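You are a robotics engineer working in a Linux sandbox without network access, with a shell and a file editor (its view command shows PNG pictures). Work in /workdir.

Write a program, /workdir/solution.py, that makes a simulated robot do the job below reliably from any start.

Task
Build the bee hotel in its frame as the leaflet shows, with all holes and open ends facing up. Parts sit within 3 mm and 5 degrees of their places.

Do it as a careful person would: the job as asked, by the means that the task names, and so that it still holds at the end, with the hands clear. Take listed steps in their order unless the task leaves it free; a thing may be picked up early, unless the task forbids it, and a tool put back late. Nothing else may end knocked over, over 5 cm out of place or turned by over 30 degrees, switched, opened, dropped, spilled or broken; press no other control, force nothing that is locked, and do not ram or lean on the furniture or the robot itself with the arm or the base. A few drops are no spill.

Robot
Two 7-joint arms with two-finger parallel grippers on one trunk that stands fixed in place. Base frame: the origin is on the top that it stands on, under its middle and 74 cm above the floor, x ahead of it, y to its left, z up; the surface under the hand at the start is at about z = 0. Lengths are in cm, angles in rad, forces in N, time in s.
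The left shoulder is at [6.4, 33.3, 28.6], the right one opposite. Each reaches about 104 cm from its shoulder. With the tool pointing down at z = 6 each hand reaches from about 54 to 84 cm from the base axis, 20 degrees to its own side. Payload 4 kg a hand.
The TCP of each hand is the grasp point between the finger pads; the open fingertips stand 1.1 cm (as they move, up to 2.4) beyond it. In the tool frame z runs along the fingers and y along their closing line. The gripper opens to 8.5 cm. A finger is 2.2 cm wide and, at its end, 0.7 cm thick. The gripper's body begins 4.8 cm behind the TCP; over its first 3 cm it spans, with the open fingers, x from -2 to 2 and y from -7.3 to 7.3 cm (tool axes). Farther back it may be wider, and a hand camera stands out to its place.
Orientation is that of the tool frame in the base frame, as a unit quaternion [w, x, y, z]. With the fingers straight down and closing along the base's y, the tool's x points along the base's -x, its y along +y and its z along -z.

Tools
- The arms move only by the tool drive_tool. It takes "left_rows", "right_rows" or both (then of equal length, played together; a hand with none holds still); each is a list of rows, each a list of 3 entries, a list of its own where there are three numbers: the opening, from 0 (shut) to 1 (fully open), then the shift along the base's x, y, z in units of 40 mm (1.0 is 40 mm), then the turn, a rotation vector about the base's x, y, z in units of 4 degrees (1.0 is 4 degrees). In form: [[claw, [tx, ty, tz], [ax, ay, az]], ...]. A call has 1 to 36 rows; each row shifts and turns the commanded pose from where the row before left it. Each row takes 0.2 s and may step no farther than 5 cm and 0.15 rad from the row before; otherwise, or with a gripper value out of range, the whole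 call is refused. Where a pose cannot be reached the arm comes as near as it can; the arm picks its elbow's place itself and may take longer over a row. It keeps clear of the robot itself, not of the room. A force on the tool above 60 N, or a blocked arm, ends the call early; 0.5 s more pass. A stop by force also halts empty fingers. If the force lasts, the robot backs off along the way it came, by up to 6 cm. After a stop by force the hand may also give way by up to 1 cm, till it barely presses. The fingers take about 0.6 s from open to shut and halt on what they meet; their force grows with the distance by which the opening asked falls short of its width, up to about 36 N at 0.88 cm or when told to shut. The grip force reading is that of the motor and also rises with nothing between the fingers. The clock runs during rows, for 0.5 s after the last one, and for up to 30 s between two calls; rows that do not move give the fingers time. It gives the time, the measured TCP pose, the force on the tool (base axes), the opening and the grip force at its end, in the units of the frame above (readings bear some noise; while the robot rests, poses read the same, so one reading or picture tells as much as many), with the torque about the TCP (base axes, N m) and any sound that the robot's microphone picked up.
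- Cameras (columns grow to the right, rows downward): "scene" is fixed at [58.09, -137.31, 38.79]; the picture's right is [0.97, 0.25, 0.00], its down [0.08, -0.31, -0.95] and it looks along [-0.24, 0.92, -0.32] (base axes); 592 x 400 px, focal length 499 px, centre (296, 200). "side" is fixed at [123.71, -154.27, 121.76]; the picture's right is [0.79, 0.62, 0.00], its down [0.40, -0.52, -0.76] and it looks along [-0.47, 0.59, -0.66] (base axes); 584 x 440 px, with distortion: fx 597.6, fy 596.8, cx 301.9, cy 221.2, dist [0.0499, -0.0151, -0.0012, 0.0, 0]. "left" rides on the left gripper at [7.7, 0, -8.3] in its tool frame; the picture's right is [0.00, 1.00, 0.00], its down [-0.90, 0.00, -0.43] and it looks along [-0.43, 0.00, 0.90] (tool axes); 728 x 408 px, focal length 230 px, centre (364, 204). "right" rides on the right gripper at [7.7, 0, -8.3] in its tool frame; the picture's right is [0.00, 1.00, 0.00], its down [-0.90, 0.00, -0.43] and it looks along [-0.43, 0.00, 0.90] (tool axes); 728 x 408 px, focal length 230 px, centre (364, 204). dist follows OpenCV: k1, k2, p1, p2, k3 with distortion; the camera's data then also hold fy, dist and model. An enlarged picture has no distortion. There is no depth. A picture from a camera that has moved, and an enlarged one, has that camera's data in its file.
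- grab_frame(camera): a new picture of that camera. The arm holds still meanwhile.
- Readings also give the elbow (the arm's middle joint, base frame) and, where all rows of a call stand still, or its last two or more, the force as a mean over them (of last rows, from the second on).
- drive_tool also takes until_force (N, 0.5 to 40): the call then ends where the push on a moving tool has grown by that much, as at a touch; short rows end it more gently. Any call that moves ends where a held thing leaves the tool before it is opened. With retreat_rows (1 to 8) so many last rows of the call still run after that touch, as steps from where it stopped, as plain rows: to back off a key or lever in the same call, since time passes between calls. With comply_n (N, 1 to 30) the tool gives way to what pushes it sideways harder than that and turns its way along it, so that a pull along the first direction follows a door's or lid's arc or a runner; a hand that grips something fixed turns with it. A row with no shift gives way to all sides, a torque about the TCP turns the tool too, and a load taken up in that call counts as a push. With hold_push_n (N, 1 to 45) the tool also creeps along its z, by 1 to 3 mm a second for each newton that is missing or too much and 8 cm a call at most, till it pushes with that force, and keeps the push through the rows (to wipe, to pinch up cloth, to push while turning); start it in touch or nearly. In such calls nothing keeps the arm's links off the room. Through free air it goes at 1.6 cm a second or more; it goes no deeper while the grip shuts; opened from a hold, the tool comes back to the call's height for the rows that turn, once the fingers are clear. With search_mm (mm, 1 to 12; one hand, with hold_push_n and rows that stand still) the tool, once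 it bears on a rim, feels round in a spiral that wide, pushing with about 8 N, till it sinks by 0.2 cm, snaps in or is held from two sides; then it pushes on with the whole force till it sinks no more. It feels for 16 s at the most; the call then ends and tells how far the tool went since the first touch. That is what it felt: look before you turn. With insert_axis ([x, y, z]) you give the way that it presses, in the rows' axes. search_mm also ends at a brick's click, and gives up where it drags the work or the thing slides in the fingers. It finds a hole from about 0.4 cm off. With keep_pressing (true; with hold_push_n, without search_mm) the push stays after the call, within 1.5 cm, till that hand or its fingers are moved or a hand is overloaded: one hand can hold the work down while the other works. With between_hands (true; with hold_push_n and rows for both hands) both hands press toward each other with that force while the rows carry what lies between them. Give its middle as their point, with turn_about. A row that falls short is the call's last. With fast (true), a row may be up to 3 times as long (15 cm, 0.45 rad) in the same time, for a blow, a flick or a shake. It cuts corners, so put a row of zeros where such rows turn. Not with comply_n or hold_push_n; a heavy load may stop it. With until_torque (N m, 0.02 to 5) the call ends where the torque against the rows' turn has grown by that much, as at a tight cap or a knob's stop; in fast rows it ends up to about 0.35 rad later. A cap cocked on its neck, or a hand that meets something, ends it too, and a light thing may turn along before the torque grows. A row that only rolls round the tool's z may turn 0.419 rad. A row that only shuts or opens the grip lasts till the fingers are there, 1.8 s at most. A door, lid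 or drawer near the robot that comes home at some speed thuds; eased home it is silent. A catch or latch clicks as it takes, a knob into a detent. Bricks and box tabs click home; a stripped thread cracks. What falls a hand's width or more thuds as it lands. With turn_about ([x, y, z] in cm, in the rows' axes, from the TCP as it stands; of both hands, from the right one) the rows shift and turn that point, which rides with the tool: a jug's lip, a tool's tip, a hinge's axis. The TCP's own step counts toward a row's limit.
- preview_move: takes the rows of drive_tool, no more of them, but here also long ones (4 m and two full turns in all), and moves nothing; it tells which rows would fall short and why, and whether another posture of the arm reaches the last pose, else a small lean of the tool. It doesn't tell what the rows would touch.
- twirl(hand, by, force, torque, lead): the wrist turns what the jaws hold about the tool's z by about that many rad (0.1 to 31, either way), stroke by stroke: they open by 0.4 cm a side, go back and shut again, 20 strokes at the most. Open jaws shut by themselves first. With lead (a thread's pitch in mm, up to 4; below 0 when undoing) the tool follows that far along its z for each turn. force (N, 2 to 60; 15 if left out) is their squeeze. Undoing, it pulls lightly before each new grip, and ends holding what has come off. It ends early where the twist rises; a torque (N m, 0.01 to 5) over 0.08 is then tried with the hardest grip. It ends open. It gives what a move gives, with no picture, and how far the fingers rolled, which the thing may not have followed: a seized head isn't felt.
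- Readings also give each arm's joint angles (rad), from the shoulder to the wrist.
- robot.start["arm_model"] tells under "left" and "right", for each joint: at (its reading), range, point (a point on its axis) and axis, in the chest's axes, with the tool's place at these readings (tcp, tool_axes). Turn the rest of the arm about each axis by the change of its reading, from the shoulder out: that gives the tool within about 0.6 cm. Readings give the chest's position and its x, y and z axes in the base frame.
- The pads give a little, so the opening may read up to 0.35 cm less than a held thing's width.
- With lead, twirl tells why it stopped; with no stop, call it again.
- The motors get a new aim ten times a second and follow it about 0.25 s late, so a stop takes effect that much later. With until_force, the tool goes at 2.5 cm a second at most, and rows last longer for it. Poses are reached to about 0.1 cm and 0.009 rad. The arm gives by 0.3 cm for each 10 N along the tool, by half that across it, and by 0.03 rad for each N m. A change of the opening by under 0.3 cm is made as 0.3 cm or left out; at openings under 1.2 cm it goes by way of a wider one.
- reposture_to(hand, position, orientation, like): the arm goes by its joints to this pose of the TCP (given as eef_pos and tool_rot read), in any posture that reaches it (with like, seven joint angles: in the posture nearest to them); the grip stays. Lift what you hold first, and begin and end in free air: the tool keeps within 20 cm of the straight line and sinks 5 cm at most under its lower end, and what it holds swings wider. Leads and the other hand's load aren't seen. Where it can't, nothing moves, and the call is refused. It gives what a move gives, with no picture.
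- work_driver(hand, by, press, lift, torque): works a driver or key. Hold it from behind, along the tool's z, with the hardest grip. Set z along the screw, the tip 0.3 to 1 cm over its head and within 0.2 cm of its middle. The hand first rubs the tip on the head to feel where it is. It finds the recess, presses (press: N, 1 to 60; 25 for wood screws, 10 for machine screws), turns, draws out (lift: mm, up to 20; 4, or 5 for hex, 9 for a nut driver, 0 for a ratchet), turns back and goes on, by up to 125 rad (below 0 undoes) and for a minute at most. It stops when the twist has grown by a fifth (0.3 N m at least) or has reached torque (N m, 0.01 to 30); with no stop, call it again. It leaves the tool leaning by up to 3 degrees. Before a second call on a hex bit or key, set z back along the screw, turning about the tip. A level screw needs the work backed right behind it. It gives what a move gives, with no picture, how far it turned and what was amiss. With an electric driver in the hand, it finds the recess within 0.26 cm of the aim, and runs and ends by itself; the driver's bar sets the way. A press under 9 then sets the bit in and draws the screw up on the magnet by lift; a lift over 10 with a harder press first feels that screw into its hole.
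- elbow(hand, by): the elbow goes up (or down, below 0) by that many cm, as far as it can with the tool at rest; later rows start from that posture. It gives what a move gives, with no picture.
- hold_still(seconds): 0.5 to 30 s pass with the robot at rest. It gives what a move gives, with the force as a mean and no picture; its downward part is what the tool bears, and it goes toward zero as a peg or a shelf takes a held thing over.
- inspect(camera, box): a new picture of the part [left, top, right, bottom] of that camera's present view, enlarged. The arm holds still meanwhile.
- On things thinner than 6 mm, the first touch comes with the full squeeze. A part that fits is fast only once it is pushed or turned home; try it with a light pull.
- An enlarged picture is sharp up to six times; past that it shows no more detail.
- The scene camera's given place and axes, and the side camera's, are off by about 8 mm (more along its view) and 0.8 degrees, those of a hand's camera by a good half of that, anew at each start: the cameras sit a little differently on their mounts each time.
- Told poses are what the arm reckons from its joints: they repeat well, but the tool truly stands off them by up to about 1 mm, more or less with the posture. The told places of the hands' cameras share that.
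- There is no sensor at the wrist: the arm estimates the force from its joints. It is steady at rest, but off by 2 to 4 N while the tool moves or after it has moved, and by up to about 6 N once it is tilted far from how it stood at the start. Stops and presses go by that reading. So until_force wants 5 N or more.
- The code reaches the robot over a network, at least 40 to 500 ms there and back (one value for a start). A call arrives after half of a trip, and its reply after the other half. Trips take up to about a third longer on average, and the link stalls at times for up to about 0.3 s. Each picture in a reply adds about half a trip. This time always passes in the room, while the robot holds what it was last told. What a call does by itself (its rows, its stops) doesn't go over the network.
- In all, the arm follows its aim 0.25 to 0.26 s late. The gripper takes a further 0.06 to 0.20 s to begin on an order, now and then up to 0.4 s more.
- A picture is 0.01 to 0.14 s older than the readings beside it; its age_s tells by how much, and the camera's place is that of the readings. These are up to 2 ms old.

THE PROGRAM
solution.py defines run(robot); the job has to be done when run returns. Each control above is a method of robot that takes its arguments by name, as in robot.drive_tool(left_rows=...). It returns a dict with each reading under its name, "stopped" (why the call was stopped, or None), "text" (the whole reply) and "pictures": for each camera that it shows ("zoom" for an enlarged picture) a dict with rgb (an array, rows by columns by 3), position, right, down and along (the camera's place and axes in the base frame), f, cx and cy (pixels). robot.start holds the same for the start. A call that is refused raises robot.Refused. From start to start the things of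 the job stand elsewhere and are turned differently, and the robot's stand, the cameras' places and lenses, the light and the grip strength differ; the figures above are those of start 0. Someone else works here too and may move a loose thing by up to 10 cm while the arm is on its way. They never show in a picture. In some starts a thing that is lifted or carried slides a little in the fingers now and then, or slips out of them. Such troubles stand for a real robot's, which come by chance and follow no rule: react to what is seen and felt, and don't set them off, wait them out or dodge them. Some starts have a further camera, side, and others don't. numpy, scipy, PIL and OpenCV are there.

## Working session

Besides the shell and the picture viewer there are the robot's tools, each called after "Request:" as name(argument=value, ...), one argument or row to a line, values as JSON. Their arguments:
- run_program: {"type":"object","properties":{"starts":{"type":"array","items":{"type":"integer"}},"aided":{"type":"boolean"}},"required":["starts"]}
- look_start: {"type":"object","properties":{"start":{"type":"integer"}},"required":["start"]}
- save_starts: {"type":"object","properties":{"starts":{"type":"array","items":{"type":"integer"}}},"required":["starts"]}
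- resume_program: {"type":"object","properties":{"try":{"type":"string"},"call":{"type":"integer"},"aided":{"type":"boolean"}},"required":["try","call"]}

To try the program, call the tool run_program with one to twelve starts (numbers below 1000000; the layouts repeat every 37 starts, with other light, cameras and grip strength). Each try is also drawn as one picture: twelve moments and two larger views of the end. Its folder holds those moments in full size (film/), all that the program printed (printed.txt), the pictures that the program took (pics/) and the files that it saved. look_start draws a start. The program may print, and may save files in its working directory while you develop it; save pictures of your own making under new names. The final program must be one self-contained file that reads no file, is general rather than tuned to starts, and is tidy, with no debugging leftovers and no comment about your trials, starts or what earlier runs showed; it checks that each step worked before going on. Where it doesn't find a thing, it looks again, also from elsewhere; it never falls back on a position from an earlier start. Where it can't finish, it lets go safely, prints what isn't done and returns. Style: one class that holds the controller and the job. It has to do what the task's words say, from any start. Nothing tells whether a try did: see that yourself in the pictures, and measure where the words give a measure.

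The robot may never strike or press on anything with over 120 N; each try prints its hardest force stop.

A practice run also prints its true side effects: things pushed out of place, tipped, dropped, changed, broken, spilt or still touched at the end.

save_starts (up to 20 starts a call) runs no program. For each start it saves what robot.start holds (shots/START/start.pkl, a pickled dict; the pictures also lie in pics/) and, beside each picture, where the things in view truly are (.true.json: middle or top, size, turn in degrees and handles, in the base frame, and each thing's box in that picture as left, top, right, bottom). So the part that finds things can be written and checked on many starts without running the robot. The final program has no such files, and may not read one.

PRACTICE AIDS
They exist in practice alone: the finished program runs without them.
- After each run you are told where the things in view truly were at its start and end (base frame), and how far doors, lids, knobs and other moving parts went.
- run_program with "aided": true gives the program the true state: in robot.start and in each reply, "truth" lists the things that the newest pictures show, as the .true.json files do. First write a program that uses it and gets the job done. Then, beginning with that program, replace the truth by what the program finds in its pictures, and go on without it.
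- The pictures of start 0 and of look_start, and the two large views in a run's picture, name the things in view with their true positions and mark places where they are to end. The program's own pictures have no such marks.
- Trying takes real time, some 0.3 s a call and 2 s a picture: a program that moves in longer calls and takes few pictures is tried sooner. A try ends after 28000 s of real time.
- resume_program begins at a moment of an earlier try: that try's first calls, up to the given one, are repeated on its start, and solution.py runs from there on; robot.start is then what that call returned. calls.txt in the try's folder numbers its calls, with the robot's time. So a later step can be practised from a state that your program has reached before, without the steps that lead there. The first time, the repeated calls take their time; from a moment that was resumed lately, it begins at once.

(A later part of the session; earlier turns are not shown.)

```bash
cd /workdir; ls; ls runs | tail -30; wc -l src/*.py; cat dev/rep.py | head -60
```

```text
dev
pics
runs
shots
solution.py
src
start0
024_start51
024_start53
024_start54
024_start55
024_start56
024_start74
024_start75
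024_start76
024_start77
024_start78
024_start79
025_start1
025_start4
025_start44
025_start46
025_start6
025_start9
026_start9
027_start80
027_start81
027_start82
027_start83
027_start84
027_start85
027_start86
027_start87
027_start88
027_start89
027_start90
027_start91
  160 src/a_geometry.py
  271 src/b_models.py
  288 src/c_vision.py
  260 src/d_carry.py
  829 src/e_robot.py
   34 src/z_dev.py
 1842 total
"""rep.py RUN [starts]: condensed report of the notes"""
import re,sys,glob
for d in sorted(glob.glob(f'/workdir/runs/{sys.argv[1]}_start*'),key=lambda d:int(d.split('start')[1])):
    s=d.split('start')[1]
    if sys.argv[2:] and s not in sys.argv[2:]: continue
    print('#####',s); step=None; last=None
    for l in open(d+'/notes.txt'):
        l=l.rstrip()
        if l.startswith('== step'): step=l.split()[2]
        m=re.search(r'in hand \[(.*?)\] \((.*?),',l); show=False
        if m:
            v=[float(x) for x in m.group(1).split()]
            show=(max(map(abs,v[:3]))>0.3 or max(map(abs,v[3:]))>2 or float(m.group(2))<0.75) and not(last and last[0]==step and max(abs(a-b)*w for a,b,w in zip(v,last[1],[5,5,5,1,1,1]))<1) or 'SLID' in l
            if show: last=(step,v)
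        elif l.startswith(('LOST',)): print(step,'LOST',l[-30:])
        elif l.startswith(('FAILED','STOP','  search','  gone','  lost','!')): show=True
        elif l.startswith('  gauge'): show='nan' in l
        elif l.startswith('  entry'): show=float(l.split()[1])>0.29
        elif l.startswith('  seated'): show=float(l.split()[1])>0.2
        elif l.startswith(('  check','    across','  seen')): show=float(re.search(r'\((.*?),',l).group(1))<(0.5 if 'across' in l else 0.75)
        if show: print(step,re.sub(' +',' ',l)[:115])
```

```bash
cd /workdir; cat src/e_robot.py
```

```text
# ---------------------------------------------------------------- the job

TRAVEL_HEIGHT = 11.5
CARRY_GAP = 1.3
PARKING = (42.0, 33.0, 40.0)
FALLEN_TILT = 12.0
SWEEP_RADII = (37.0, 44.0, 30.0)
SWAYS = (0.0, 0.1, 0.1, 0.14, 0.0, 0.14, 0.18, 0.18, 0.22)
FRAME_MIDDLE = level(-12.0)
MOUNT_SPREAD = [0.5, 0.5, 0.5, 0.6, 0.6, 0.6]


def standing(shape):
    """Uncertainty of a thing that stands on a level face."""
    return [0.5, 0.5, 0.0, 0.0, 0.0, 4.0 * bool(shape.symmetry)]


def adrift(shape, spread):
    """Uncertainty of a part that may lie in any way."""
    return spread * np.array([1, 1, 1, 10, 10, 10 * bool(shape.symmetry)])


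def foot_of(shape):
    """The corners of a part's foot; of a round one, its middle."""
    corners = shape.solids[0].corners
    return corners[corners[:, 2] == 0] * bool(shape.symmetry)


def best_of(parts):
    return max(parts, key=lambda part: part.merit)


def overlap(item, other):
    """Whether two things would take up the same room."""
    cores = [(b, apply(inverse(b.pose) @ a.pose, a.shape.skin)) for a, b in ((item, other), (other, item))]
    return any(inside(b.shape.solids, points).any() for b, points in cores)


def sits_at(part, place):
    """Whether a part is within 3 mm and 5 degrees of a place."""
    offset, symmetry = inverse(place) @ part.pose, part.shape.symmetry
    yaw = (heading(offset[:, 0]) + symmetry / 2) % symmetry - symmetry / 2 if symmetry else 0.0
    shift = apply(offset, part.shape.middle) - part.shape.middle
    return np.linalg.norm(shift) < 0.3 and np.hypot(tilt(offset), yaw) < 5


class BeeHotel:
    """Drives the right arm, keeps track of the parts and builds them in one by one."""

    def __init__(self, robot):
        self.robot = robot
        self.reply = robot.start
        self.aim = self.measured()
        self.gap = FULL_GAP
        self.camera_in_tool = inverse(self.aim) @ self.told_pose(robot.start["pictures"]["right"])
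        self.mounts = {"right": np.eye(4), "scene": np.eye(4)}
        self.overview = self.view_of(robot.start["pictures"]["scene"], "scene")
        self.random = np.random.default_rng(0)
        self.steps = leaflet()
        self.frame, self.fixtures, self.off_bench = None, [], None
        self.loose, self.built, self.missed = [], [], []
        self.held, self.in_hand = None, None
        self.attempts = 0

    def things(self):
        return [self.frame, *self.built, *self.loose]

    def scenery(self):
        """All that may hide a part."""
        return self.things() + self.fixtures + [self.held] * bool(self.held)

    def place_of(self, step):
        return self.frame.pose @ step.place

    def hotel(self):
        """The frame, and the parts built into it at the places where it holds them."""
        return [self.frame, *(thing(step.shape, self.place_of(step)) for step in self.steps[:len(self.built)])]

    # ------------------------------------------------------------ moving

    def measured(self):
        w, x, y, z = self.reply["right_tool_rot"]
        return pose(self.reply["right_eef_pos"], np.degrees(Rotation.from_quat([x, y, z, w]).as_rotvec()))

    def drive(self, path, **options):
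        """Plays the poses as rows; tells whether the tool got to their end."""
        for first in range(0, len(path), 36):
            rows = []
            for goal in path[first:first + 36]:
                shift, turn = difference(self.aim, goal)
                rows.append([min(1.0, self.gap / FULL_GAP), (shift / 4).tolist(), (turn / 4).tolist()])
                self.aim = goal
            self.reply = self.robot.drive_tool(right_rows=rows, **options)
            shift, turn = difference(self.aim, self.measured())
            short = self.reply["stopped"] or np.linalg.norm(shift) > 1.2 or np.linalg.norm(turn) > 5
            if short:
                self.note("! short", shift, turn, np.array(self.reply["right_joint angles"])) if not self.reply["stopped"] else 0
                self.aim = self.measured()
            self.check_hold()
            if short:
                return False
        return True

    def check_hold(self):
        """Raises InterruptedError if the fingers have lost their part."""
        if self.held and self.reply["right_finger_gap"] < gap_for(self.held.shape, inverse(self.in_hand)) - 0.45:
            part, self.held = self.held, None
            part.pose = self.aim @ self.in_hand
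            self.missed.append(part)
            raise InterruptedError(f"the {part.shape.name} slipped out of the fingers")

    def route(self, goals, stride):
        """Poses that lead through the goals on arcs about the arm's column."""
        path, last = [], self.aim
        for goal in goals:
            start, end = to_polar(last), to_polar(goal)
            shares = np.linspace(0, 1, 13)[1:-1] if np.abs(end - start).max() > 3 else []
            fine = [last, *(leaned_into_reach(from_polar(start + s * (end - start))) for s in shares), goal]
            moves = [difference(a, b) for a, b in zip(fine, fine[1:])]
            cost = np.r_[0, np.cumsum([max(np.linalg.norm(s) / stride, np.linalg.norm(t) / 7.5, 1e-6)
                                       for s, t in moves])]
            for spent in np.linspace(0, cost[-1], int(cost[-1]) + 2)[1:]:
                i = min(np.searchsorted(cost, spent), len(moves)) - 1
                share = (spent - cost[i]) / (cost[i + 1] - cost[i])
                path.append(nudged(fine[i], share * moves[i][0], share * moves[i][1]))
            last = goal
        return path

    def move(self, *goals, stride=4.0, rest=1, **options):
        return self.drive(self.route(goals, stride) + [goals[-1]] * rest, **options)

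    def set_gap(self, gap):
        self.gap = gap
        self.drive([self.aim] * 2)

    def raised(self, tool, lowest=TRAVEL_HEIGHT):
        """The pose lifted till the fingers, and what they hold, clear that height."""
        bottom = apply(tool, gripper_points(self.gap))[:, 2].min()
        if self.held:
            bottom = min(bottom, corners_of(thing(self.held.shape, tool @ self.in_hand))[:, 2].min())
        return nudged(tool, UP * max(0.0, lowest - bottom))

    def rise(self):
        self.move(leaned_into_reach(self.raised(self.aim)), stride=1.5)

    def cross(self, goal, **options):
        """Up, across and down to the goal, over the tops of all parts; tells whether the tool got there."""
        lowest = TRAVEL_HEIGHT + 1.5 * bool(self.held)
        above = [leaned_into_reach(self.raised(leaned_into_reach(self.raised(tool, lowest)), lowest))
                 for tool in (self.aim, goal)]
        detour = away_from_column(above[0]) + away_from_column(above[1])[::-1]
        apart = np.abs(to_polar(above[0]) - to_polar(above[1]))[[1, 3]].max() > 15
        arrived = self.move(above[0], *detour * int(apart), above[1], goal, **options)
        shift, turn = difference(self.aim, self.measured())
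        self.aim = nudged(self.aim, 0.5 * shift, 0.5 * turn)
        return arrived

    def unwind(self):
        """Brings the arm, high in free air, back to its plain posture with the elbow up."""
        self.note("! unwind", np.array(self.reply["right_joint angles"]))
        self.cross(from_polar([40.0, 0.0, 32.0, 180.0, 0, 0]))
        with suppress(self.robot.Refused):
            self.reply = self.robot.reposture_to(
                hand="right", position=self.reply["right_eef_pos"], orientation=self.reply["right_tool_rot"],
                like=[0.0, 0.2, 0.0, 1.5, 0.0, 1.4, 0.0])
        self.aim = self.measured()

    def travel(self, goal):
        """Takes the empty hand to the goal, from the plain posture if the arm has wound up or falls short."""
        if abs(self.reply["right_joint angles"][2]) < 1.3 and self.cross(goal):
            return True
        self.unwind()
        return self.cross(goal)

    def lower(self, distance, stride, force):
        """Feels its way straight down; gives how much of the distance is left."""
        floor, left = self.measured()[2, 3] - distance, distance
        while not self.move(nudged(self.aim, -UP * left), stride=stride, rest=0, until_force=force):
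            before, left = left, self.measured()[2, 3] - floor
            if before - left < 0.15 or left < 0.1:
                return left
        return 0.0

    def park_left_arm(self):
        """Takes the left hand up and over to its own side, out of the right arm's way."""
        for goal in ((42.0, self.reply["left_eef_pos"][1] + 5, 38.0), PARKING, PARKING):
            shift = np.subtract(goal, self.reply["left_eef_pos"])
            count = int(np.linalg.norm(shift) / 4) + 1
            self.reply = self.robot.drive_tool(left_rows=[[1.0, (shift / count / 4).tolist(), [0.0] * 3]] * count)
        if np.linalg.norm(np.subtract(PARKING, self.reply["left_eef_pos"])) > 3:
            self.note("! park", np.array(self.reply["left_eef_pos"]))
            self.reply = self.robot.reposture_to(hand="left", position=list(PARKING), orientation=[0.0, 0.0, 1.0, 0.0])

    # ------------------------------------------------------------ looking

    @staticmethod
    def told_pose(picture):
        axes = np.column_stack([picture["right"], picture["down"], picture["along"]])
        return pose(picture["position"], np.degrees(Rotation.from_matrix(axes).as_rotvec()))

    def view_of(self, picture, camera):
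        """The picture with its camera's corrected pose."""
        told = self.told_pose(picture)
        tool = told @ inverse(self.camera_in_tool) if camera == "right" else self.measured()
        view = SimpleNamespace(
            image=cv2.GaussianBlur(picture["rgb"].astype(np.float32), (0, 0), 0.7), camera=camera,
            focal=picture["f"], centre=np.array([picture["cx"], picture["cy"]]) - 0.5,
            pose=told @ self.mounts[camera], tool=tool,
            gripper=obstacle(gripper_solids(self.reply["right_finger_gap"]), tool))
        view.usable = usable_part(view)
        return view

    def look(self):
        return self.view_of(self.robot.grab_frame(camera="right")["pictures"]["right"], "right")

    def look_from(self, tools):
        views = []
        for tool in tools:
            self.travel(leaned_into_reach(tool))
            views.append(self.look())
        return views

    def look_closely(self, view, points):
        """An enlarged view of the points by a camera that hasn't moved since its last view."""
        pixels, size = project(view, points.reshape(-1, 3))[0], np.array(view.image.shape[1::-1])
        low = np.clip(pixels.min(axis=0) - 8, 0, size - 30)
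        high = np.clip(pixels.max(axis=0) + 8, low + 30, size)
        reply = self.robot.inspect(camera=view.camera, box=[int(n) for n in (*low, *high)])
        return self.view_of(reply["pictures"]["zoom"], view.camera)

    def look_across(self):
        """An enlarged view of the frame and the held part by the scene camera; none if it misses the frame."""
        view = self.look_closely(self.overview, np.vstack([corners_of(self.frame), corners_of(self.held)]))
        fit([view], [(self.frame, np.zeros(6))], self.scenery(), (0.25, 0.15, 0.1), [0.1, 0.1, 0.1, 0.02, 0.02, 0.1])
        self.note("    across", support([view], self.frame, self.scenery()))
        return [view] if support([view], self.frame, self.scenery())[0] > 0.45 else []

    def sweep(self, radius):
        """Views of the whole work area, taken on an arc about the arm's column."""
        bearings = np.arange(-66.0, 70.0, 19.0)[::-1 if to_polar(self.aim)[1] > 0 else 1]
        self.move(leaned_into_reach(self.raised(self.aim, 25.0)), rest=0)
        return self.look_from([from_polar([radius, bearing, 27.0, 90.0, 0, 0]) for bearing in bearings])

    def circle(self, middle):
        """Views of a spot from its four sides."""
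        tools = [middle @ level(yaw=side) @ downward(-4.0, 0, 21.0, 0) for side in range(0, 360, 90)]
        return self.look_from(sorted(tools, key=lambda tool: to_polar(tool)[3]))

    def ring(self, spot):
        """Four slanting views of a spot, taken well in front of the arm's column."""
        radius, bearing = to_polar(level(max(spot[0], 24.0), spot[1]))[:2]
        middle, tools = level(*SHOULDER[:2], 0, bearing), []
        for side, outward in ((1, -1), (1, 1), (-1, 1), (-1, -1)):
            away = np.clip(radius, 34, 60) + 11 * outward
            tools.append(middle @ downward(away, -5.0 * side, 18.0 + 0.5 * spot[2], 180 - 90 * side))
        return self.look_from(tools)

    # ------------------------------------------------------------ finding

    def calibrate(self, views, items, reaches):
        """Fits the things and the hand camera's mount to the views together."""
        loose = [(item, standing(item.shape)) for item in items]
        self.mounts["right"] = self.mounts["right"] @ fit(views, loose, items, reaches, MOUNT_SPREAD)

    def calibrate_scene_camera(self):
        view = self.look_closely(self.overview, corners_of(self.frame) + np.array([[[-3, -3, -3]], [[3, 3, 3]]]))
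        seen = thing(FRAME, self.frame.pose)
        scan([view], seen, self.loose, view.pose, [span(4.0, 0.1), span(4.0, 0.1), 0, 0, 0, 0])
        before = view.pose
        view.pose = self.frame.pose @ inverse(seen.pose) @ view.pose
        fit([view], [(self.frame, np.zeros(6))], self.loose, (0.4, 0.3, 0.2, 0.15, 0.1), [1, 1, 1.5, 0.8, 0.8, 0.8])
        self.mounts["scene"] = inverse(before) @ view.pose
        self.overview.pose = view.pose
        self.note("scene", np.r_[difference(np.eye(4), self.mounts["scene"])], support([view], self.frame, self.loose))

    @staticmethod
    def spot_frame(views):
        """The frame's rough pose, or None."""
        (corner, far), cell = WORK_AREA, 0.25
        size = tuple(int(n) for n in (far - corner) / cell)
        plan = cv2.GaussianBlur(plan_of_edges(views, WALL_TOP, corner, size, cell), (0, 0), 0.8)
        points, tangents = level_edges(FRAME, WALL_TOP)
        for x, y, yaw in best_matches(plan, corner, cell, points - FRAME_MIDDLE[:3, 3], tangents, range(0, 360, 3)):
            return level(x, y, 0, yaw) @ inverse(FRAME_MIDDLE)
        return None

    def measure_frame(self, rough, close, wide):
        """Calibrates the hand camera's mount on the frame; tells whether the views then agree."""
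        middles = []
        for view in close:
            seen = thing(FRAME, rough)
            ranges = [span(2.0, 0.2), span(2.0, 0.2), span(1.2, 0.6), 0, 0, span(2, 2)]
            scan([view], seen, [], rough @ FRAME_MIDDLE, ranges)
            fit([view], [(seen, [1, 1, 1, 0.3, 0.3, 3])], [], (0.4, 0.3, 0.2))
            middles.append((seen.pose @ FRAME_MIDDLE)[:3, 3])
        middle = np.mean(middles, axis=0) * (1, 1, 0)
        shift = pose(np.mean([(middle - m) @ view.pose[:3, :3] for m, view in zip(middles, close)], axis=0))
        self.frame = thing(FRAME, level(*middle, heading(seen.pose[:, 0])) @ inverse(FRAME_MIDDLE))
        self.mounts["right"] = self.mounts["right"] @ shift
        for view in close + wide:
< truncated lines 303-559 >
...take failed", difference(self.measured(), part.pose @ grip)[0])
        self.move(entry, stride=1.5)
        return False

    # ------------------------------------------------------------ carrying

    def track_held(self, views):
        """Follows the held part as it slides or turns between the pads; gives the share of its edges that agree."""
        part, tool, things = self.held, views[0].tool, self.things() + self.fixtures
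        kept, slid = (thing(part.shape, tool @ self.in_hand, pivot=inverse(self.in_hand)) for _ in range(2))
        scan(views, slid, things, tool, [span(1.8, 0.15), 0, span(1.8, 0.15), 0, span(21, 1.5), 0])
        for guess in (kept, slid):
            fit(views, [(guess, [0.2, 0.1, 0.2, 0.5, 1.5, 0.5])], things, (0.3, 0.2, 0.12, 0.08))
            shares, counts = np.transpose([support([view], guess, things) for view in views])
            guess.merit = np.average(shares, weights=np.minimum(counts, 30) + 1e-6)
        best = slid if kept.merit < 0.85 and slid.merit > kept.merit + 0.07 else kept
        part.pose, self.in_hand = best.pose, inverse(tool) @ best.pose
        self.note("    in hand", np.r_[difference(self.gripped, self.in_hand)], *[support([view], part, things) for view in views], "SLID" * (best is slid))
        return best.merit

    def check_grip(self, view):
        """Measures how the part sits in the fingers, from the hand camera's view and from across the bench."""
        self.held.pose = view.tool @ self.in_hand
        if self.track_held([view, *self.look_across()]) < 0.6:
            self.track_held([view])

    def heights(self, margin, but=None):
        """The height map of all that is known, with a wide berth round the spots where parts were missed."""
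        unsure = [obstacle([disc(13, 0, CANE_HEIGHT)], level(*part.pose[:2, 3])) for part in self.missed]
        return height_map(self.things() + without(self.fixtures, but) + unsure, margin)

    def way_to(self, goal):
        """Resting poses of the held part that lead to above the goal; a board first follows its slot."""
        shape, grip, start = self.held.shape, inverse(self.in_hand), self.aim @ self.in_hand
        way = []
        for holder in self.fixtures[1:] * bool(shape.seat):
            if inside(holder.shape.solids, start[None, :3, 3] + 0.4 * UP)[0]:
                way = along_slot(shape, grip, start, goal, holder, self.heights(1.0, but=holder))
        return way + low_way(shape, grip, [start, *way][-1], goal, self.heights(1.0), self.off_bench)

    def legs_to(self, goal, gap):
        """Tool poses that take the held part to above the goal, without short dips, in legs that end after each climb."""
        grip, last, way = inverse(self.in_hand), self.aim @ self.in_hand, self.way_to(goal)
        levels = grey_closing([last[2, 3]] + [where[2, 3] + gap for where in way], size=9, mode="nearest")[1:]
        legs = [[]]
        for where, height in zip(way, levels):
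            where = nudged(where, UP * (height - where[2, 3]))
            climb = where[2, 3] - last[2, 3]
            if abs(climb) > 0.3:
                legs[-1].append(nudged(last, UP * climb) if climb > 0 else nudged(where, -UP * climb))
            if climb > 1.5:
                legs.append([])
            legs[-1].append(where)
            last = where
        return [[leaned_into_reach(where @ grip) for where in leg] for leg in legs]

    def carry(self, goal):
        """Carries the held part to above the goal, slowly and low so that it can't fall far; tells whether it got there."""
        gap, corners = CARRY_GAP, self.held.shape.solids[0].corners
        for _ in range(8):
            planned, legs = self.in_hand, self.legs_to(goal, gap)
            self.note("  way", [(len(leg), round(float((leg[-1] @ planned)[2, 3]), 1)) for leg in legs].__repr__())
            for leg in legs:
                arrived = self.move(*leg, stride=1.5, rest=0, until_force=15)
                if arrived and leg is legs[-1]:
                    return True
                if not arrived:
                    self.note("! carry stopped", self.reply["stopped"], self.aim[:3, 3], np.array(self.reply["right_force"]))
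                    gap += 1.0
                view = self.look()
                self.check_grip(view)
                self.review(view)
                if not arrived or np.abs(apply(self.in_hand, corners) - apply(planned, corners)).max() > 0.5:
                    break
        return False

    def release(self):
        """Lets go of the held part and rises clear of it."""
        part, self.held = self.held, None
        part.pose, part.cover = self.measured() @ self.in_hand, -1.0
        self.set_gap(gap_for(part.shape, inverse(self.in_hand)) + 0.5)
        self.move(leaned_into_reach(self.raised(self.aim, max(TRAVEL_HEIGHT, corners_of(part)[:, 2].max() + 1))), stride=1.0)
        return part

    def set_down(self):
        """Sets the held part down on a free spot of the bench, upright if the grip allows it."""
        self.move(leaned_into_reach(self.raised(self.aim)), stride=1.0, until_force=20)
        self.check_grip(self.look())
        distance = np.hypot(MAP_X - self.aim[0, 3], MAP_Y - self.aim[1, 3])
        for _ in range(4):
            tolls = 3 * cv2.blur(self.off_bench, (21, 21)) + 0.03 * distance + self.random.uniform(0, 0.5, distance.shape)
            spot = free_spot(self.held.shape, inverse(self.in_hand), self.heights(2.5), tolls)
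            self.note("! set down", spot[:3, 3], spot[:3, 2], to_polar(spot @ inverse(self.in_hand)))
            if self.cross(leaned_into_reach(self.raised(spot @ inverse(self.in_hand))), stride=1.5):
                break
        self.check_grip(self.look())
        if self.move(nudged(spot, UP * 1.2) @ inverse(self.in_hand), stride=1.0, until_force=12):
            self.check_grip(self.look())
            self.move(nudged(spot, UP * 0.4) @ inverse(self.in_hand), stride=0.5, until_force=12)
        left = self.lower(1.0, 0.12, 8)
        self.note("! down", left, np.r_[difference(spot, self.measured() @ self.in_hand)])
        part = self.release()
        part.pose = nudged(spot, (part.pose - spot)[:3, 3] * (1, 1, 0))
        self.loose.append(part)

    # ------------------------------------------------------------ placing

    def track_frame(self, view):
        """Follows the frame, with all that is built into it, as it shifts between its cleats."""
        before = self.frame.pose
        self.frame.pose = level(*before[:2, 3], 0, heading(before[:, 0]))
        fit([view], [(self.frame, [0.2, 0.2, 0.05, 0.1, 0.1, 0.5])], self.scenery(), (0.35, 0.2, 0.12, 0.08))
        for part in self.built:
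            part.pose = self.frame.pose @ inverse(before) @ part.pose
        self.note("    frame", self.frame.pose[:3, 3], heading(self.frame.pose[:, 0]), support([view], self.frame, self.scenery()))

    def sight(self, step):
        """Looks at the held part and at the frame; gives the part's place, which for a cane goes by the plate."""
        view = self.look()
        self.held.pose = view.tool @ self.in_hand
        self.track_frame(view)
        self.check_grip(view)
        if step.shape is THICK_CANE or step.shape is THIN_CANE:
            plate = next(part for part in self.built if part.shape is CANE_PLATE)
            fit([view], [(plate, [0.1, 0.1, 0.03, 0.1, 0.1, 0.5])], self.scenery(), (0.2, 0.12, 0.08))
            return plate.pose @ level(-PLATE_X, 0, -LEDGE_TOP) @ step.place
        return self.place_of(step)

    def align(self, goal):
        """Corrects the aim till the readings put the held part's foot at the goal; tells whether the way was free."""
        shape = self.held.shape
        foot = foot_of(shape)
        for attempt in range(10):
            now = self.measured() @ self.in_hand
            miss = apply(inverse(goal) @ now, foot) - foot
            if np.max(np.abs(miss) / (*shape.slack, 0.3)) < 0.45 + 0.05 * attempt:
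                break
            shift, turn = difference(now, goal)
            gain = 1.0 if np.linalg.norm(shift) > 0.15 else 0.7
            if not self.move(nudged(now, gain * shift, gain * turn) @ inverse(now) @ self.aim, stride=1.0, until_force=20):
                self.note("! align blocked")
                return False
        self.note("    aligned", attempt, np.r_[difference(np.eye(4), inverse(goal) @ self.measured() @ self.in_hand)])
        return True

    def height_over(self, place):
        return (self.measured() @ self.in_hand)[2, 3] - place[2, 3]

    def sway_down(self, sway):
        """Feels for a tight opening just below by swaying while it sinks."""
        foot, turn = self.aim @ self.in_hand, np.degrees(0.8 * sway / max(self.held.shape.length, 6.0))
        swings = np.sin(2 * np.pi * np.arange(1, 37)[:, None] / (9, 7.2, 12)) * (sway, sway, turn)
        self.drive([nudged(foot @ level(x, y, 0, yaw), -UP * sunk) @ inverse(self.in_hand)
                    for (x, y, yaw), sunk in zip(swings, np.linspace(0.2, 0.65, len(swings)))], until_force=12)

    def insert(self, step, turn, sway):
        """Brings the held part from just above its place down to its seat; tells whether it got there."""
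        depth = step.entry - step.place[2, 3]
        goal = self.sight(step) @ turn
        if not self.align(nudged(goal, UP * (depth + 0.3))):
            return False
        if sway:
            self.sway_down(sway)
        left = self.lower(self.height_over(goal) - depth + 0.9, 0.15, 8)
        self.note("  entry", left, np.r_[difference(np.eye(4), inverse(goal) @ self.measured() @ self.in_hand)] - [0, 0, depth, 0, 0, 0])
        goal = self.sight(step) @ turn
        self.note("  entered", np.r_[difference(np.eye(4), inverse(goal) @ self.measured() @ self.in_hand)] - [0, 0, depth, 0, 0, 0])
        foot = apply(inverse(goal) @ self.held.pose, foot_of(step.shape))
        if foot[:, 2].max() > depth - 0.35 or tilt(self.held.pose) > 3:
            return False
        left = self.lower(self.height_over(goal) - 0.3, 0.45, 15)
        if left < 0.3:
            self.move(nudged(self.aim, -UP * 0.7), stride=0.12, rest=0, until_force=8)
        self.note("  seated", left, np.r_[difference(np.eye(4), inverse(goal) @ self.measured() @ self.in_hand)])
        return self.height_over(goal) < 0.3

    def place(self, step):
        """Brings the held part to its seat; tells whether it got there."""
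        turn = level(yaw=self.placings(step, inverse(self.in_hand))[1])
        if not self.carry(self.place_of(step) @ step.approach @ turn):
            return False
        goal = self.sight(step) @ turn
        if clearance(goal @ inverse(self.in_hand), step.shape.width, self.hotel()) < -0.15:
            self.note("! no room")
            return False
        lowest = step.entry + 0.4 - goal[2, 3]
        way = [nudged(goal, UP * height) for height in (max(self.height_over(goal), lowest), lowest)]
        self.move(*(leaned_into_reach(where @ inverse(self.in_hand)) for where in way), stride=1.0, until_force=10)
        for sway in SWAYS:
            if self.insert(step, turn, sway):
                return True
            self.move(self.raised(self.aim, step.entry + 0.5), stride=0.5)
        return False

    def check_seat(self, step, part):
        """Looks at a part just released: it counts as built in if it is seen at its place, else as missed."""
        view, seen = self.look(), thing(part.shape, self.place_of(step))
        self.built.append(seen)
        self.track_frame(view)
        fit([view], [(seen, [0.2, 0.2, 0.1, 0.5, 0.5, bool(part.shape.symmetry)])], self.scenery(), (0.3, 0.2, 0.12, 0.08))
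        self.note("  check", np.r_[difference(np.eye(4), inverse(self.place_of(step)) @ seen.pose)], support([view], seen, self.scenery()))
        if support([view], seen, self.scenery())[0] < 0.6 or not sits_at(seen, self.place_of(step)):
            self.missed.append(self.built.pop())
        self.review(view)

    # ------------------------------------------------------------ building

    def attempt(self, step):
        """One attempt at a step; it may only get as far as finding the part or standing it up."""
        self.search([step.shape])
        parts = [part for part in self.loose if part.shape is step.shape]
        for part in parts:
            if sits_at(part, self.place_of(step)):
                self.note("! found in place")
                self.loose = without(self.loose, part)
                self.built.append(part)
                return
        part, grip, direct = self.choose(step, parts)
        if direct and step.shape is DRILLED_BLOCK:
            if not self.gauge(part):
                return
            part, grip, direct = self.choose(step, [part])
        if self.take(part, grip):
            if direct and self.place(step):
                self.check_seat(step, self.release())
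            else:
                self.set_down()

    def carry_out(self, step):
        done = len(self.built)
        for self.attempts in range(14):
            try:
                self.attempt(step)
            except InterruptedError as loss:
                self.note("LOST", self.aim[:3, 3])
                print(f"{loss}; looking for it")
                self.rise()
            if len(self.built) > done:
                return
        raise RuntimeError(f"the {step.shape.name} could not be set in its place")

    def check_hotel(self):
        """Looks at the hotel from all sides; gives the steps whose parts aren't seen in their places."""
        self.gap = FULL_GAP
        views = self.circle(self.frame.pose @ FRAME_MIDDLE)
        fit(views, [(item, standing(item.shape)) for item in (self.frame, *self.built)], self.scenery(), (0.2, 0.12, 0.08))
        self.note("final", *[(support(views, part, self.scenery())[0], 100 * np.linalg.norm((part.pose - self.place_of(step))[:3, 3])) for step, part in zip(self.steps, self.built)])
        return [step for step, part in zip(self.steps, self.built)
                if support(views, part, self.scenery())[0] < 0.4 or not sits_at(part, self.place_of(step))]

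    def withdraw(self):
        """Puts down whatever is still held and lifts the hand clear."""
        with suppress(InterruptedError):
            if self.held:
                self.set_down()
        self.move(leaned_into_reach(self.raised(self.aim, 25.0)), stride=2.0)

    def build(self):
        try:
            self.park_left_arm()
            self.survey()
            for step in self.steps:
                self.note("== step", len(self.built), "t", self.reply["t"])
                self.carry_out(step)
            undone = self.check_hotel()
        except (RuntimeError, self.robot.Refused) as trouble:
            print(f"Stopping: {trouble}")
            self.note("FAILED", repr(trouble))
            undone = self.steps[len(self.built):]
        self.withdraw()
        print("Not done: " + ", ".join(step.shape.name for step in undone) if undone else "The bee hotel is built.")
```

```bash
cd /workdir; sed -n 300,562p src/e_robot.py
```

```text
        self.frame = thing(FRAME, level(*middle, heading(seen.pose[:, 0])) @ inverse(FRAME_MIDDLE))
        self.mounts["right"] = self.mounts["right"] @ shift
        for view in close + wide:
            view.pose = view.pose @ shift
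        self.calibrate(close + wide, [self.frame], (0.4, 0.3, 0.2, 0.15, 0.1))
        return min(support([view], self.frame, [])[0] for view in close) > 0.7

    def missing(self, shape):
        """How many parts of that shape are not known to be anywhere."""
        return sum(step.shape is shape for step in self.steps) - sum(item.shape is shape for item in self.scenery())

    def candidates(self, views, shape, area, count):
        """Up to count parts of that shape that the views may show standing ready in the area."""
        corner, cell = np.array(area[0]), 0.15
        size = tuple(int(n) for n in (area[1] - corner) / cell)
        plan = plan_of_edges(views, shape.seat + shape.top, corner, size, cell)
        points, tangents = level_edges(shape, shape.top)
        yaws = np.arange(0, 180, 24 / np.linalg.norm(points[:, :2], axis=1).max()) if shape.symmetry else [0]
        fixed, found = [self.frame, *self.built], []
        for x, y, yaw in islice(best_matches(plan, corner, cell, points, tangents, yaws), 80):
            near = best_views(views, np.array([x, y, shape.seat + shape.top]), 4)
            parts = [thing(shape, level(x, y, shape.seat, yaw + turn), shape.holder - 0.1)
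                     for turn in range(0, max(shape.symmetry, 1), 180)]
            off = off_colour(near, parts[0], fixed)
            if off > 0.3 or any(overlap(parts[0], other) for other in fixed):
                continue
            for part in parts:
                fit(near, [(part, standing(shape))], fixed, (0.3, 0.2, 0.12))
                part.merit = support(near, part, fixed)[0] - 0.8 * max(0.0, off - 0.08)
            found.append(best_of(parts))
            if len(found) == count:
                break
        return found

    def find_parts(self, views, area=WORK_AREA):
        """Adds to the loose parts those missing ones that the views show standing ready in the area."""
        found = [part for shape in KIT if self.missing(shape)
                 for part in self.candidates(views, shape, area, self.missing(shape) + 5)]
        for part in sorted(found, key=lambda part: -part.merit):
            if part.merit > 0.55 and self.missing(part.shape) and not any(overlap(part, t) for t in self.loose):
                self.loose.append(part)
        self.missed = [part for part in self.missed if self.missing(part.shape)]

    def rated(self, views, shape, where):
        """A part fitted to the views from that pose, with a merit that favours its top showing and pointing up."""
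        part, things = thing(shape, where, pivot=pose(shape.middle)), self.scenery()
        views = showing(views, part, self.things())
        fit(views, [(part, adrift(shape, 0.5))], things, (0.45, 0.3, 0.2, 0.12))
        share, count = support(views, part, things)
        off = off_colour(views, part, self.things())
        taken = any(np.linalg.norm(middle_of(part) - middle_of(other)) < 1.5 for other in self.built + self.loose)
        sunk = max(0.0, -0.3 - corners_of(part)[:, 2].min())
        part.merit = (share * min(1.0, count / 80, 0.4 + 0.2 * len(views)) - 0.8 * max(0.0, off - 0.15) - taken - sunk
                      + 0.15 * openness(views, part, things) + 0.02 * part.pose[2, 2])
        return part

    def locate(self, views, shape, last=None):
        """The missing part of that shape that the views most likely show, anywhere or near where it last was."""
        heights = height_map(self.things() + self.fixtures, 0)
        area = around(middle_of(last), 17) if last else WORK_AREA
        found = [self.rated(views, shape, part.pose) for part in self.candidates(views, shape, area, 3)]
        for attempt in range(6 if last else 2):
            if last and attempt % 2 == 0:
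                swarm = tumbled(last, heights, self.random)
            else:
                swarm = scattered(shape, area, heights, self.random)
            guesses = likely_poses(views, shape, swarm, heights, self.things(), self.random)
            found += [self.rated(views, shape, where) for where in guesses]
            found += [self.rated(views, shape, where) for where in twins(shape, best_of(found).pose)]
            part = best_of(found)
            if attempt and part.merit > 0.75:
                break
        if tilt(part.pose) < 2.5:
            part.pose = level(*part.pose[:3, 3], heading(part.pose[:, 0]))
        elif not shape.symmetry:
            part.pose = part.pose @ level(yaw=heading(part.pose[2]))
        self.note("  locate", shape.name, middle_of(part), part.pose[:3, 2], part.merit)
        return part

    def search_near(self, last):
        """Looks round where a missing part last was, and again round what it finds if that is off the middle."""
        self.gap = FULL_GAP
        for attempt in range(2):
            part = self.locate(self.ring(middle_of(last)), last.shape, last)
            if part.merit > 0.6 and (attempt or np.linalg.norm((middle_of(part) - middle_of(last))[:2]) < 8):
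                self.loose.append(part)
                return
            if part.merit < 0.4:
                return
            last = part

    def search(self, shapes):
        """Looks for missing parts where they were last missed, and for those of the shapes all over the work area."""
        while self.missed:
            part = self.missed.pop()
            if self.missing(part.shape):
                self.search_near(part)
        for radius in SWEEP_RADII:
            if any(map(self.missing, shapes)):
                views = self.sweep(radius)
                self.find_parts(views)
                self.note("  search", radius, *[shape.name for shape in filter(self.missing, KIT)])
                for shape in filter(self.missing, shapes):
                    self.search_near(self.locate(views, shape))

    def survey(self):
        """Finds the frame and the parts, and calibrates the cameras on them."""
        for radius in SWEEP_RADII:
            self.mounts["right"] = np.eye(4)
            wide = self.sweep(radius)
            rough = self.spot_frame(wide)
            close = [] if rough is None else self.circle(rough @ FRAME_MIDDLE)
            if close and self.measure_frame(rough, close, wide):
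                break
        else:
            raise RuntimeError("the frame was not found")
        self.find_parts(close + wide)
        self.calibrate(close + wide, self.things(), (0.2, 0.15, 0.1))
        self.calibrate_scene_camera()
        self.search(KIT)
        self.map_bench()

    def map_bench(self):
        """Notes from the places of the frame and the parts where the cleats, the holders and the bench are."""
        groups = [[part for part in self.loose if part.shape.holder == height]
                  for height in {part.shape.holder for part in self.loose} - {0.0}]
        self.fixtures = [obstacle(CLEATS + FLOOR_AND_RING, self.frame.pose), *map(holder_of, groups)]
        self.off_bench = off_bench_map(self.things())

    def forget(self, part):
        self.loose = without(self.loose, part)
        self.missed.append(part)

    def confirm(self, view, part, least=0.6):
        """Fits a loose part to the view; forgets it if it should be seen there and isn't."""
        before = part.pose
        spread = standing(part.shape) if tilt(part.pose) < FALLEN_TILT else adrift(part.shape, 0.08)
        fit([view], [(part, spread)], self.scenery(), (0.4, 0.3, 0.2, 0.12))
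        share, count = support([view], part, self.scenery())
        self.note("  seen" if least > 0.5 else "  gone", part.shape.name, np.r_[difference(before, part.pose)][[0, 1, 5]], (share, count)) if least > 0.5 or (share < least and count > 30) else 0
        if share < least and count > 30:
            self.forget(part)
            return False
        return True

    def review(self, view):
        """Checks that the loose parts near the hand are still where they were; looks in the view for any that aren't."""
        for part in self.loose:
            if np.linalg.norm(part.pose[:2, 3] - view.tool[:2, 3]) < 22 and best_views([view], middle_of(part), 1):
                before = part.pose
                self.confirm(view, part, least=0.4)
                part.pose = before

    # ------------------------------------------------------------ picking

    @staticmethod
    def awkwardness(tool, gap, things):
        """Cost of a tool pose: infinite where the arm can't take it or the gripper has no room."""
        room = 0.0 if strain(tool) else clearance(tool, gap, things)
        aside = max(0.0, abs(heading(wrist_of(tool) - SHOULDER)) - 60)
        return np.inf if room < 0.03 else 1 / min(room, 1.2) + ((to_polar(tool)[3] - 180) / 150) ** 4 + 0.25 * aside

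    def whim(self):
        """A chance cost that grows with the attempts at a step, so that a grip that failed isn't tried for ever."""
        return self.random.uniform(0, 0.6 * self.attempts)

    def placings(self, step, grip):
        """(cost, turn) of the best way round in which a part in that grip can be set in its place."""
        place, hotel = self.place_of(step), self.hotel()
        return min((self.awkwardness(place @ level(yaw=turn) @ grip, step.shape.width + 0.4, hotel), turn)
                   for turn in range(0, 360, step.shape.symmetry or 15))

    def top_grip(self, step, part):
        """(cost, grip) of the best grip on an upright part in which it can go straight to its place."""
        shape, best = part.shape, (np.inf, None)
        others = [COLUMN, *without(self.things(), part)]
        for lean in sorted(range(-15, 43, 3), key=abs):
            for turn in range(0, 360, shape.grip_step) if 0.25 * abs(lean) < best[0] else ():
                grip = level(yaw=turn) @ grip_pose(shape, lean)
                cost = 0.25 * abs(lean) + self.awkwardness(part.pose @ grip, shape.width + 1.2, others) + self.whim()
                if cost < best[0]:
                    best = min(best, (cost + self.placings(step, grip)[0], grip), key=lambda choice: choice[0])
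        return best

    def any_grip(self, part):
        """(cost, grip) of the best grip on a part that lies in any way."""
        others, best = [COLUMN, *without(self.things(), part)], (np.inf, None)
        grips = [(cost + self.whim(), grip) for cost, grip in grips_from_all_sides(part)]
        for cost, grip in sorted(grips, key=lambda choice: choice[0]):
            if cost > best[0]:
                break
            tool, gap = part.pose @ grip, gap_for(part.shape, grip) + 1.2
            room = 0.0 if strain(tool) else min(clearance(nudged(tool, way_out(tool, d)), gap, others) for d in (0, 2))
            if room > 0.08:
                cost += 0.15 / room + 4 * (clearance(tool, gap, self.fixtures) < 0.08)
                best = min(best, (cost, grip), key=lambda choice: choice[0])
        return best

    def choose(self, step, parts):
        """The part to take for the step, the grip, and whether the part can go to its place in that grip."""
        upright = [part for part in parts if tilt(part.pose) < FALLEN_TILT]
        fallen = [part for part in parts if tilt(part.pose) >= FALLEN_TILT]
        for group, direct in ((fallen, False), (upright, True), (upright, False)):
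            choices = [(*(self.top_grip(step, part) if direct else self.any_grip(part)), part) for part in group]
            cost, grip, part = min(choices, default=(np.inf, None, None), key=lambda choice: choice[0] + 0.05
                                   * np.linalg.norm((choice[2].pose - self.place_of(step))[:2, 3]))
            if cost < np.inf:
                self.note("pick" if direct else "! rescue", step.shape.name, cost, part.pose[:3, 3], to_polar(part.pose @ grip))
                return part, grip, direct
        raise RuntimeError(f"the {step.shape.name} " + ("can't be gripped as it lies" if parts else "was not found"))

    def gauge(self, block):
        """Measures from straight above which side of a nearly square block is the longer; tells whether it is there."""
        radius, bearing = to_polar(block.pose)[:2]
        above = from_polar([radius + 1.0, bearing, 18.0 + block.pose[2, 3], 40.0 if radius < 35 else 180.0, 0, 0])
        view, = self.look_from([above @ pose(-self.camera_in_tool[:3, 3] * (1, 1, 0))])
        if not self.confirm(view, block):
            return False
        view = self.look_closely(view, corners_of(block))
        seen = thing(block.shape, block.pose)
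        fit([view], [(seen, [0.1, 0.1, 0.2, 0, 0, 1])], [], (0.12, 0.08))
        points, tangents = visible_edges(view, seen, [])
        planes, miss, _ = match_edges(view, points, tangents, 0.1)
        local = apply(inverse(seen.pose), points)
        beyond = -miss * np.sign(dot(planes, (points - seen.pose[:3, 3]) * (1, 1, 0)))
        sides = [beyond[side * local[:, axis] > 2.3] for axis in (0, 1) for side in (-1, 1)]
        excess = [np.median(side) if len(side) else 0.0 for side in sides]
        self.note("  gauge", np.array([sum(excess[:2]) + block.shape.length, sum(excess[2:]) + block.shape.width]) * 10, *map(len, sides))
        if sum(excess[:2]) + block.shape.length > sum(excess[2:]) + block.shape.width:
            block.pose = block.pose @ level(yaw=90)
        return True

    def take(self, part, grip):
        """Closes the fingers on a loose part; tells whether they hold it."""
        gap = gap_for(part.shape, grip)
        self.gap = min(FULL_GAP, gap + 4.0)
        above = self.raised(part.pose @ grip, max(TRAVEL_HEIGHT, corners_of(part)[:, 2].max() + 2))
        if not self.travel(leaned_into_reach(above)):
            return False
        view = self.look()
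        self.review(view)
        if self.missed or not self.confirm(view, part):
            return False
        goal = part.pose @ grip
        self.gap = gap + 1.2
        entry = nudged(goal, way_out(goal, self.raised(goal, corners_of(part)[:, 2].max() + 0.8)[2, 3] - goal[2, 3]))
        self.move(entry, until_force=15)
        self.move(goal, stride=0.6, until_force=12)
        if self.confirm(self.look(), part) and np.linalg.norm(difference(self.measured(), part.pose @ grip)[0]) < 0.4:
            self.set_gap(0.0)
            self.note("    gap", self.reply["right_finger_gap"])
            if abs(self.reply["right_finger_gap"] - gap) < 0.3:
                shift, turn = difference(inverse(grip), inverse(self.measured()) @ part.pose)
                self.held, self.in_hand = part, nudged(inverse(grip), shift * (1, 0, 1), turn * (0, 1, 0))
                self.loose = without(self.loose, part)
                self.note("  gripped")
                return True
            self.set_gap(gap + 1.2)
            self.forget(part)
        self.note("! take failed", difference(self.measured(), part.pose @ grip)[0])
        self.move(entry, stride=1.5)
        return False
```

```bash
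cd /workdir; python3 dev/rep.py 027 88 | cut -c1-130 | head -70
```

```text
##### 88
6  gone lacewing block [-0.19 -0.05 -0.62] (0.09,151) #91
6 ! unwind [-0.15 0.5 -1.74 2.25 0.57 1.06 0.61] #95
6 ! unwind [-0.33 0.22 -1.56 2.24 0.28 0.92 1.04] #99
7  in hand [-0.01 0.01 1.11 0.33 -0.08 0.13] (0.88,275) (0.90,257) SLID #114
12  in hand [-0.02 -0.07 0.06 0.34 0.04 -0. ] (0.73,64) (0.81,66) #175
13  in hand [-0.03 -0.05 -0.05 0.38 -0.72 -0.06] (0.70,63) (0.96,64) #192
14  in hand [-0.77 0.03 0.54 -0.25 -1.88 0.07] (0.81,65) (0.74,62) SLID #205
14  in hand [-0.08 0.04 -0.02 -0.17 -0.63 0.04] (0.88,63) (0.87,66) SLID #207
15  in hand [-0.02 -0.03 1.27 0.12 -1.79 -0.04] (0.71,71) (0.92,69) SLID #222
15  entry 0.87 [ 0. 0.04 -0.03 0.09 0.2 -0.13] #228
15  check [ 0.01 -0.05 0. 0.03 0.01 -0. ] (0.42,40) #235
15 ! rescue thin cane 11.51 [ 35.9 -52.64 13.98] [ 34.43 -31.6 13.73 321.32 -4.26 -5.32] #239
15  gone thin cane [ 0.04 -0.04 0.07] (0.31,70) #240
15 ! rescue thin cane 11.72 [ 36.04 -52.37 13.72] [ 34.41 -31.19 13.31 322.45 -4.51 -5.86] #244
15  seen thin cane [-0.04 -0.04 0.13] (0.47,70) #245
15 ! rescue thin cane 11.58 [ 35.77 -52.2 13.83] [ 34.3 -31.35 13.38 320.93 0.48 0.59] #249
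15 ! unwind [-1.9 0.3 -1.83 2.17 0.33 1.07 0.94] #249
15  seen thin cane [-0.02 -0.03 -0.06] (0.42,70) #250
15 ! rescue thin cane 11.91 [ 35.79 -52.21 13.8 ] [ 34.11 -31.07 13.63 320.8 -5.77 -7.07] #254
15  seen thin cane [-0.06 -0.02 -0.26] (0.43,70) #255
15 ! rescue thin cane 11.95 [ 30.42 -49.71 13.48] [ 30.28 -32.01 13.23 60.09 -2.97 1.71] #259
15 ! unwind [-1.87 0.32 -1.83 2.17 0.35 1.08 0.91] #259
15  seen thin cane [ 0. -0.07 0.02] (0.43,63) #260
15 ! rescue thin cane 12.23 [ 30.35 -49.86 13.39] [ 30.27 -32.22 13.75 241.82 -2.43 1.3 ] #264
15  gone thin cane [ 0.04 -0.06 -0.18] (0.34,64) #265
15 ! rescue thin cane 12.21 [ 30.31 -49.85 13.43] [ 30.47 -31.2 13.24 242.68 -22.92 11.84] #269
15  gone thin cane [ 0.08 -0.03 -0.37] (0.24,61) #270
15 ! rescue thin cane 11.99 [ 30.31 -49.94 13.43] [ 30.26 -32.44 13.17 62.43 -3.37 1.76] #274
15 ! unwind [-1.96 0.25 -1.83 2.18 0.28 1.04 1.02] #274
15  seen thin cane [ 0.02 -0.07 -0.02] (0.43,63) #275
15 ! rescue thin cane 12.27 [ 30.35 -49.85 13.38] [ 30.38 -31.67 13.32 242.77 -13.54 6.97] #279
15  gone thin cane [ 0.04 0.06 -0.12] (0.27,61) #280
15 ! rescue thin cane 12.40 [ 30.33 -49.91 13.47] [ 30.53 -31.46 13.1 241.03 -23.66 13.1 ] #284
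15  gone thin cane [ 0.05 -0.02 -0.09] (0.29,61) #285
15 ! rescue thin cane 12.36 [ 35.59 -52.54 13.53] [ 34.09 -31.58 13.82 139.48 -5.51 -6.45] #289
15  seen thin cane [0.05 0.09 0.03] (0.49,65) #290
15 ! unwind [-2.6 -0.68 -1.53 2.1 -0.77 1.05 0.17] #290
15 ! rescue thin cane 11.81 [ 35.75 -53.01 14.16] [ 34.57 -32.17 13.84 139.09 -5.99 -6.92] #294
15  seen thin cane [-0.1 0.07 -0.29] (0.45,65) #295
15 ! rescue thin cane 12.56 [ 34.97 -51.96 13.23] [ 33.74 -30.85 12.83 299.68 -15.29 2.06] #299
15  gone thin cane [-0.02 0. -0.04] (0.30,63) #300
15 FAILED RuntimeError('the thin cane could not be set in its place') #300
```

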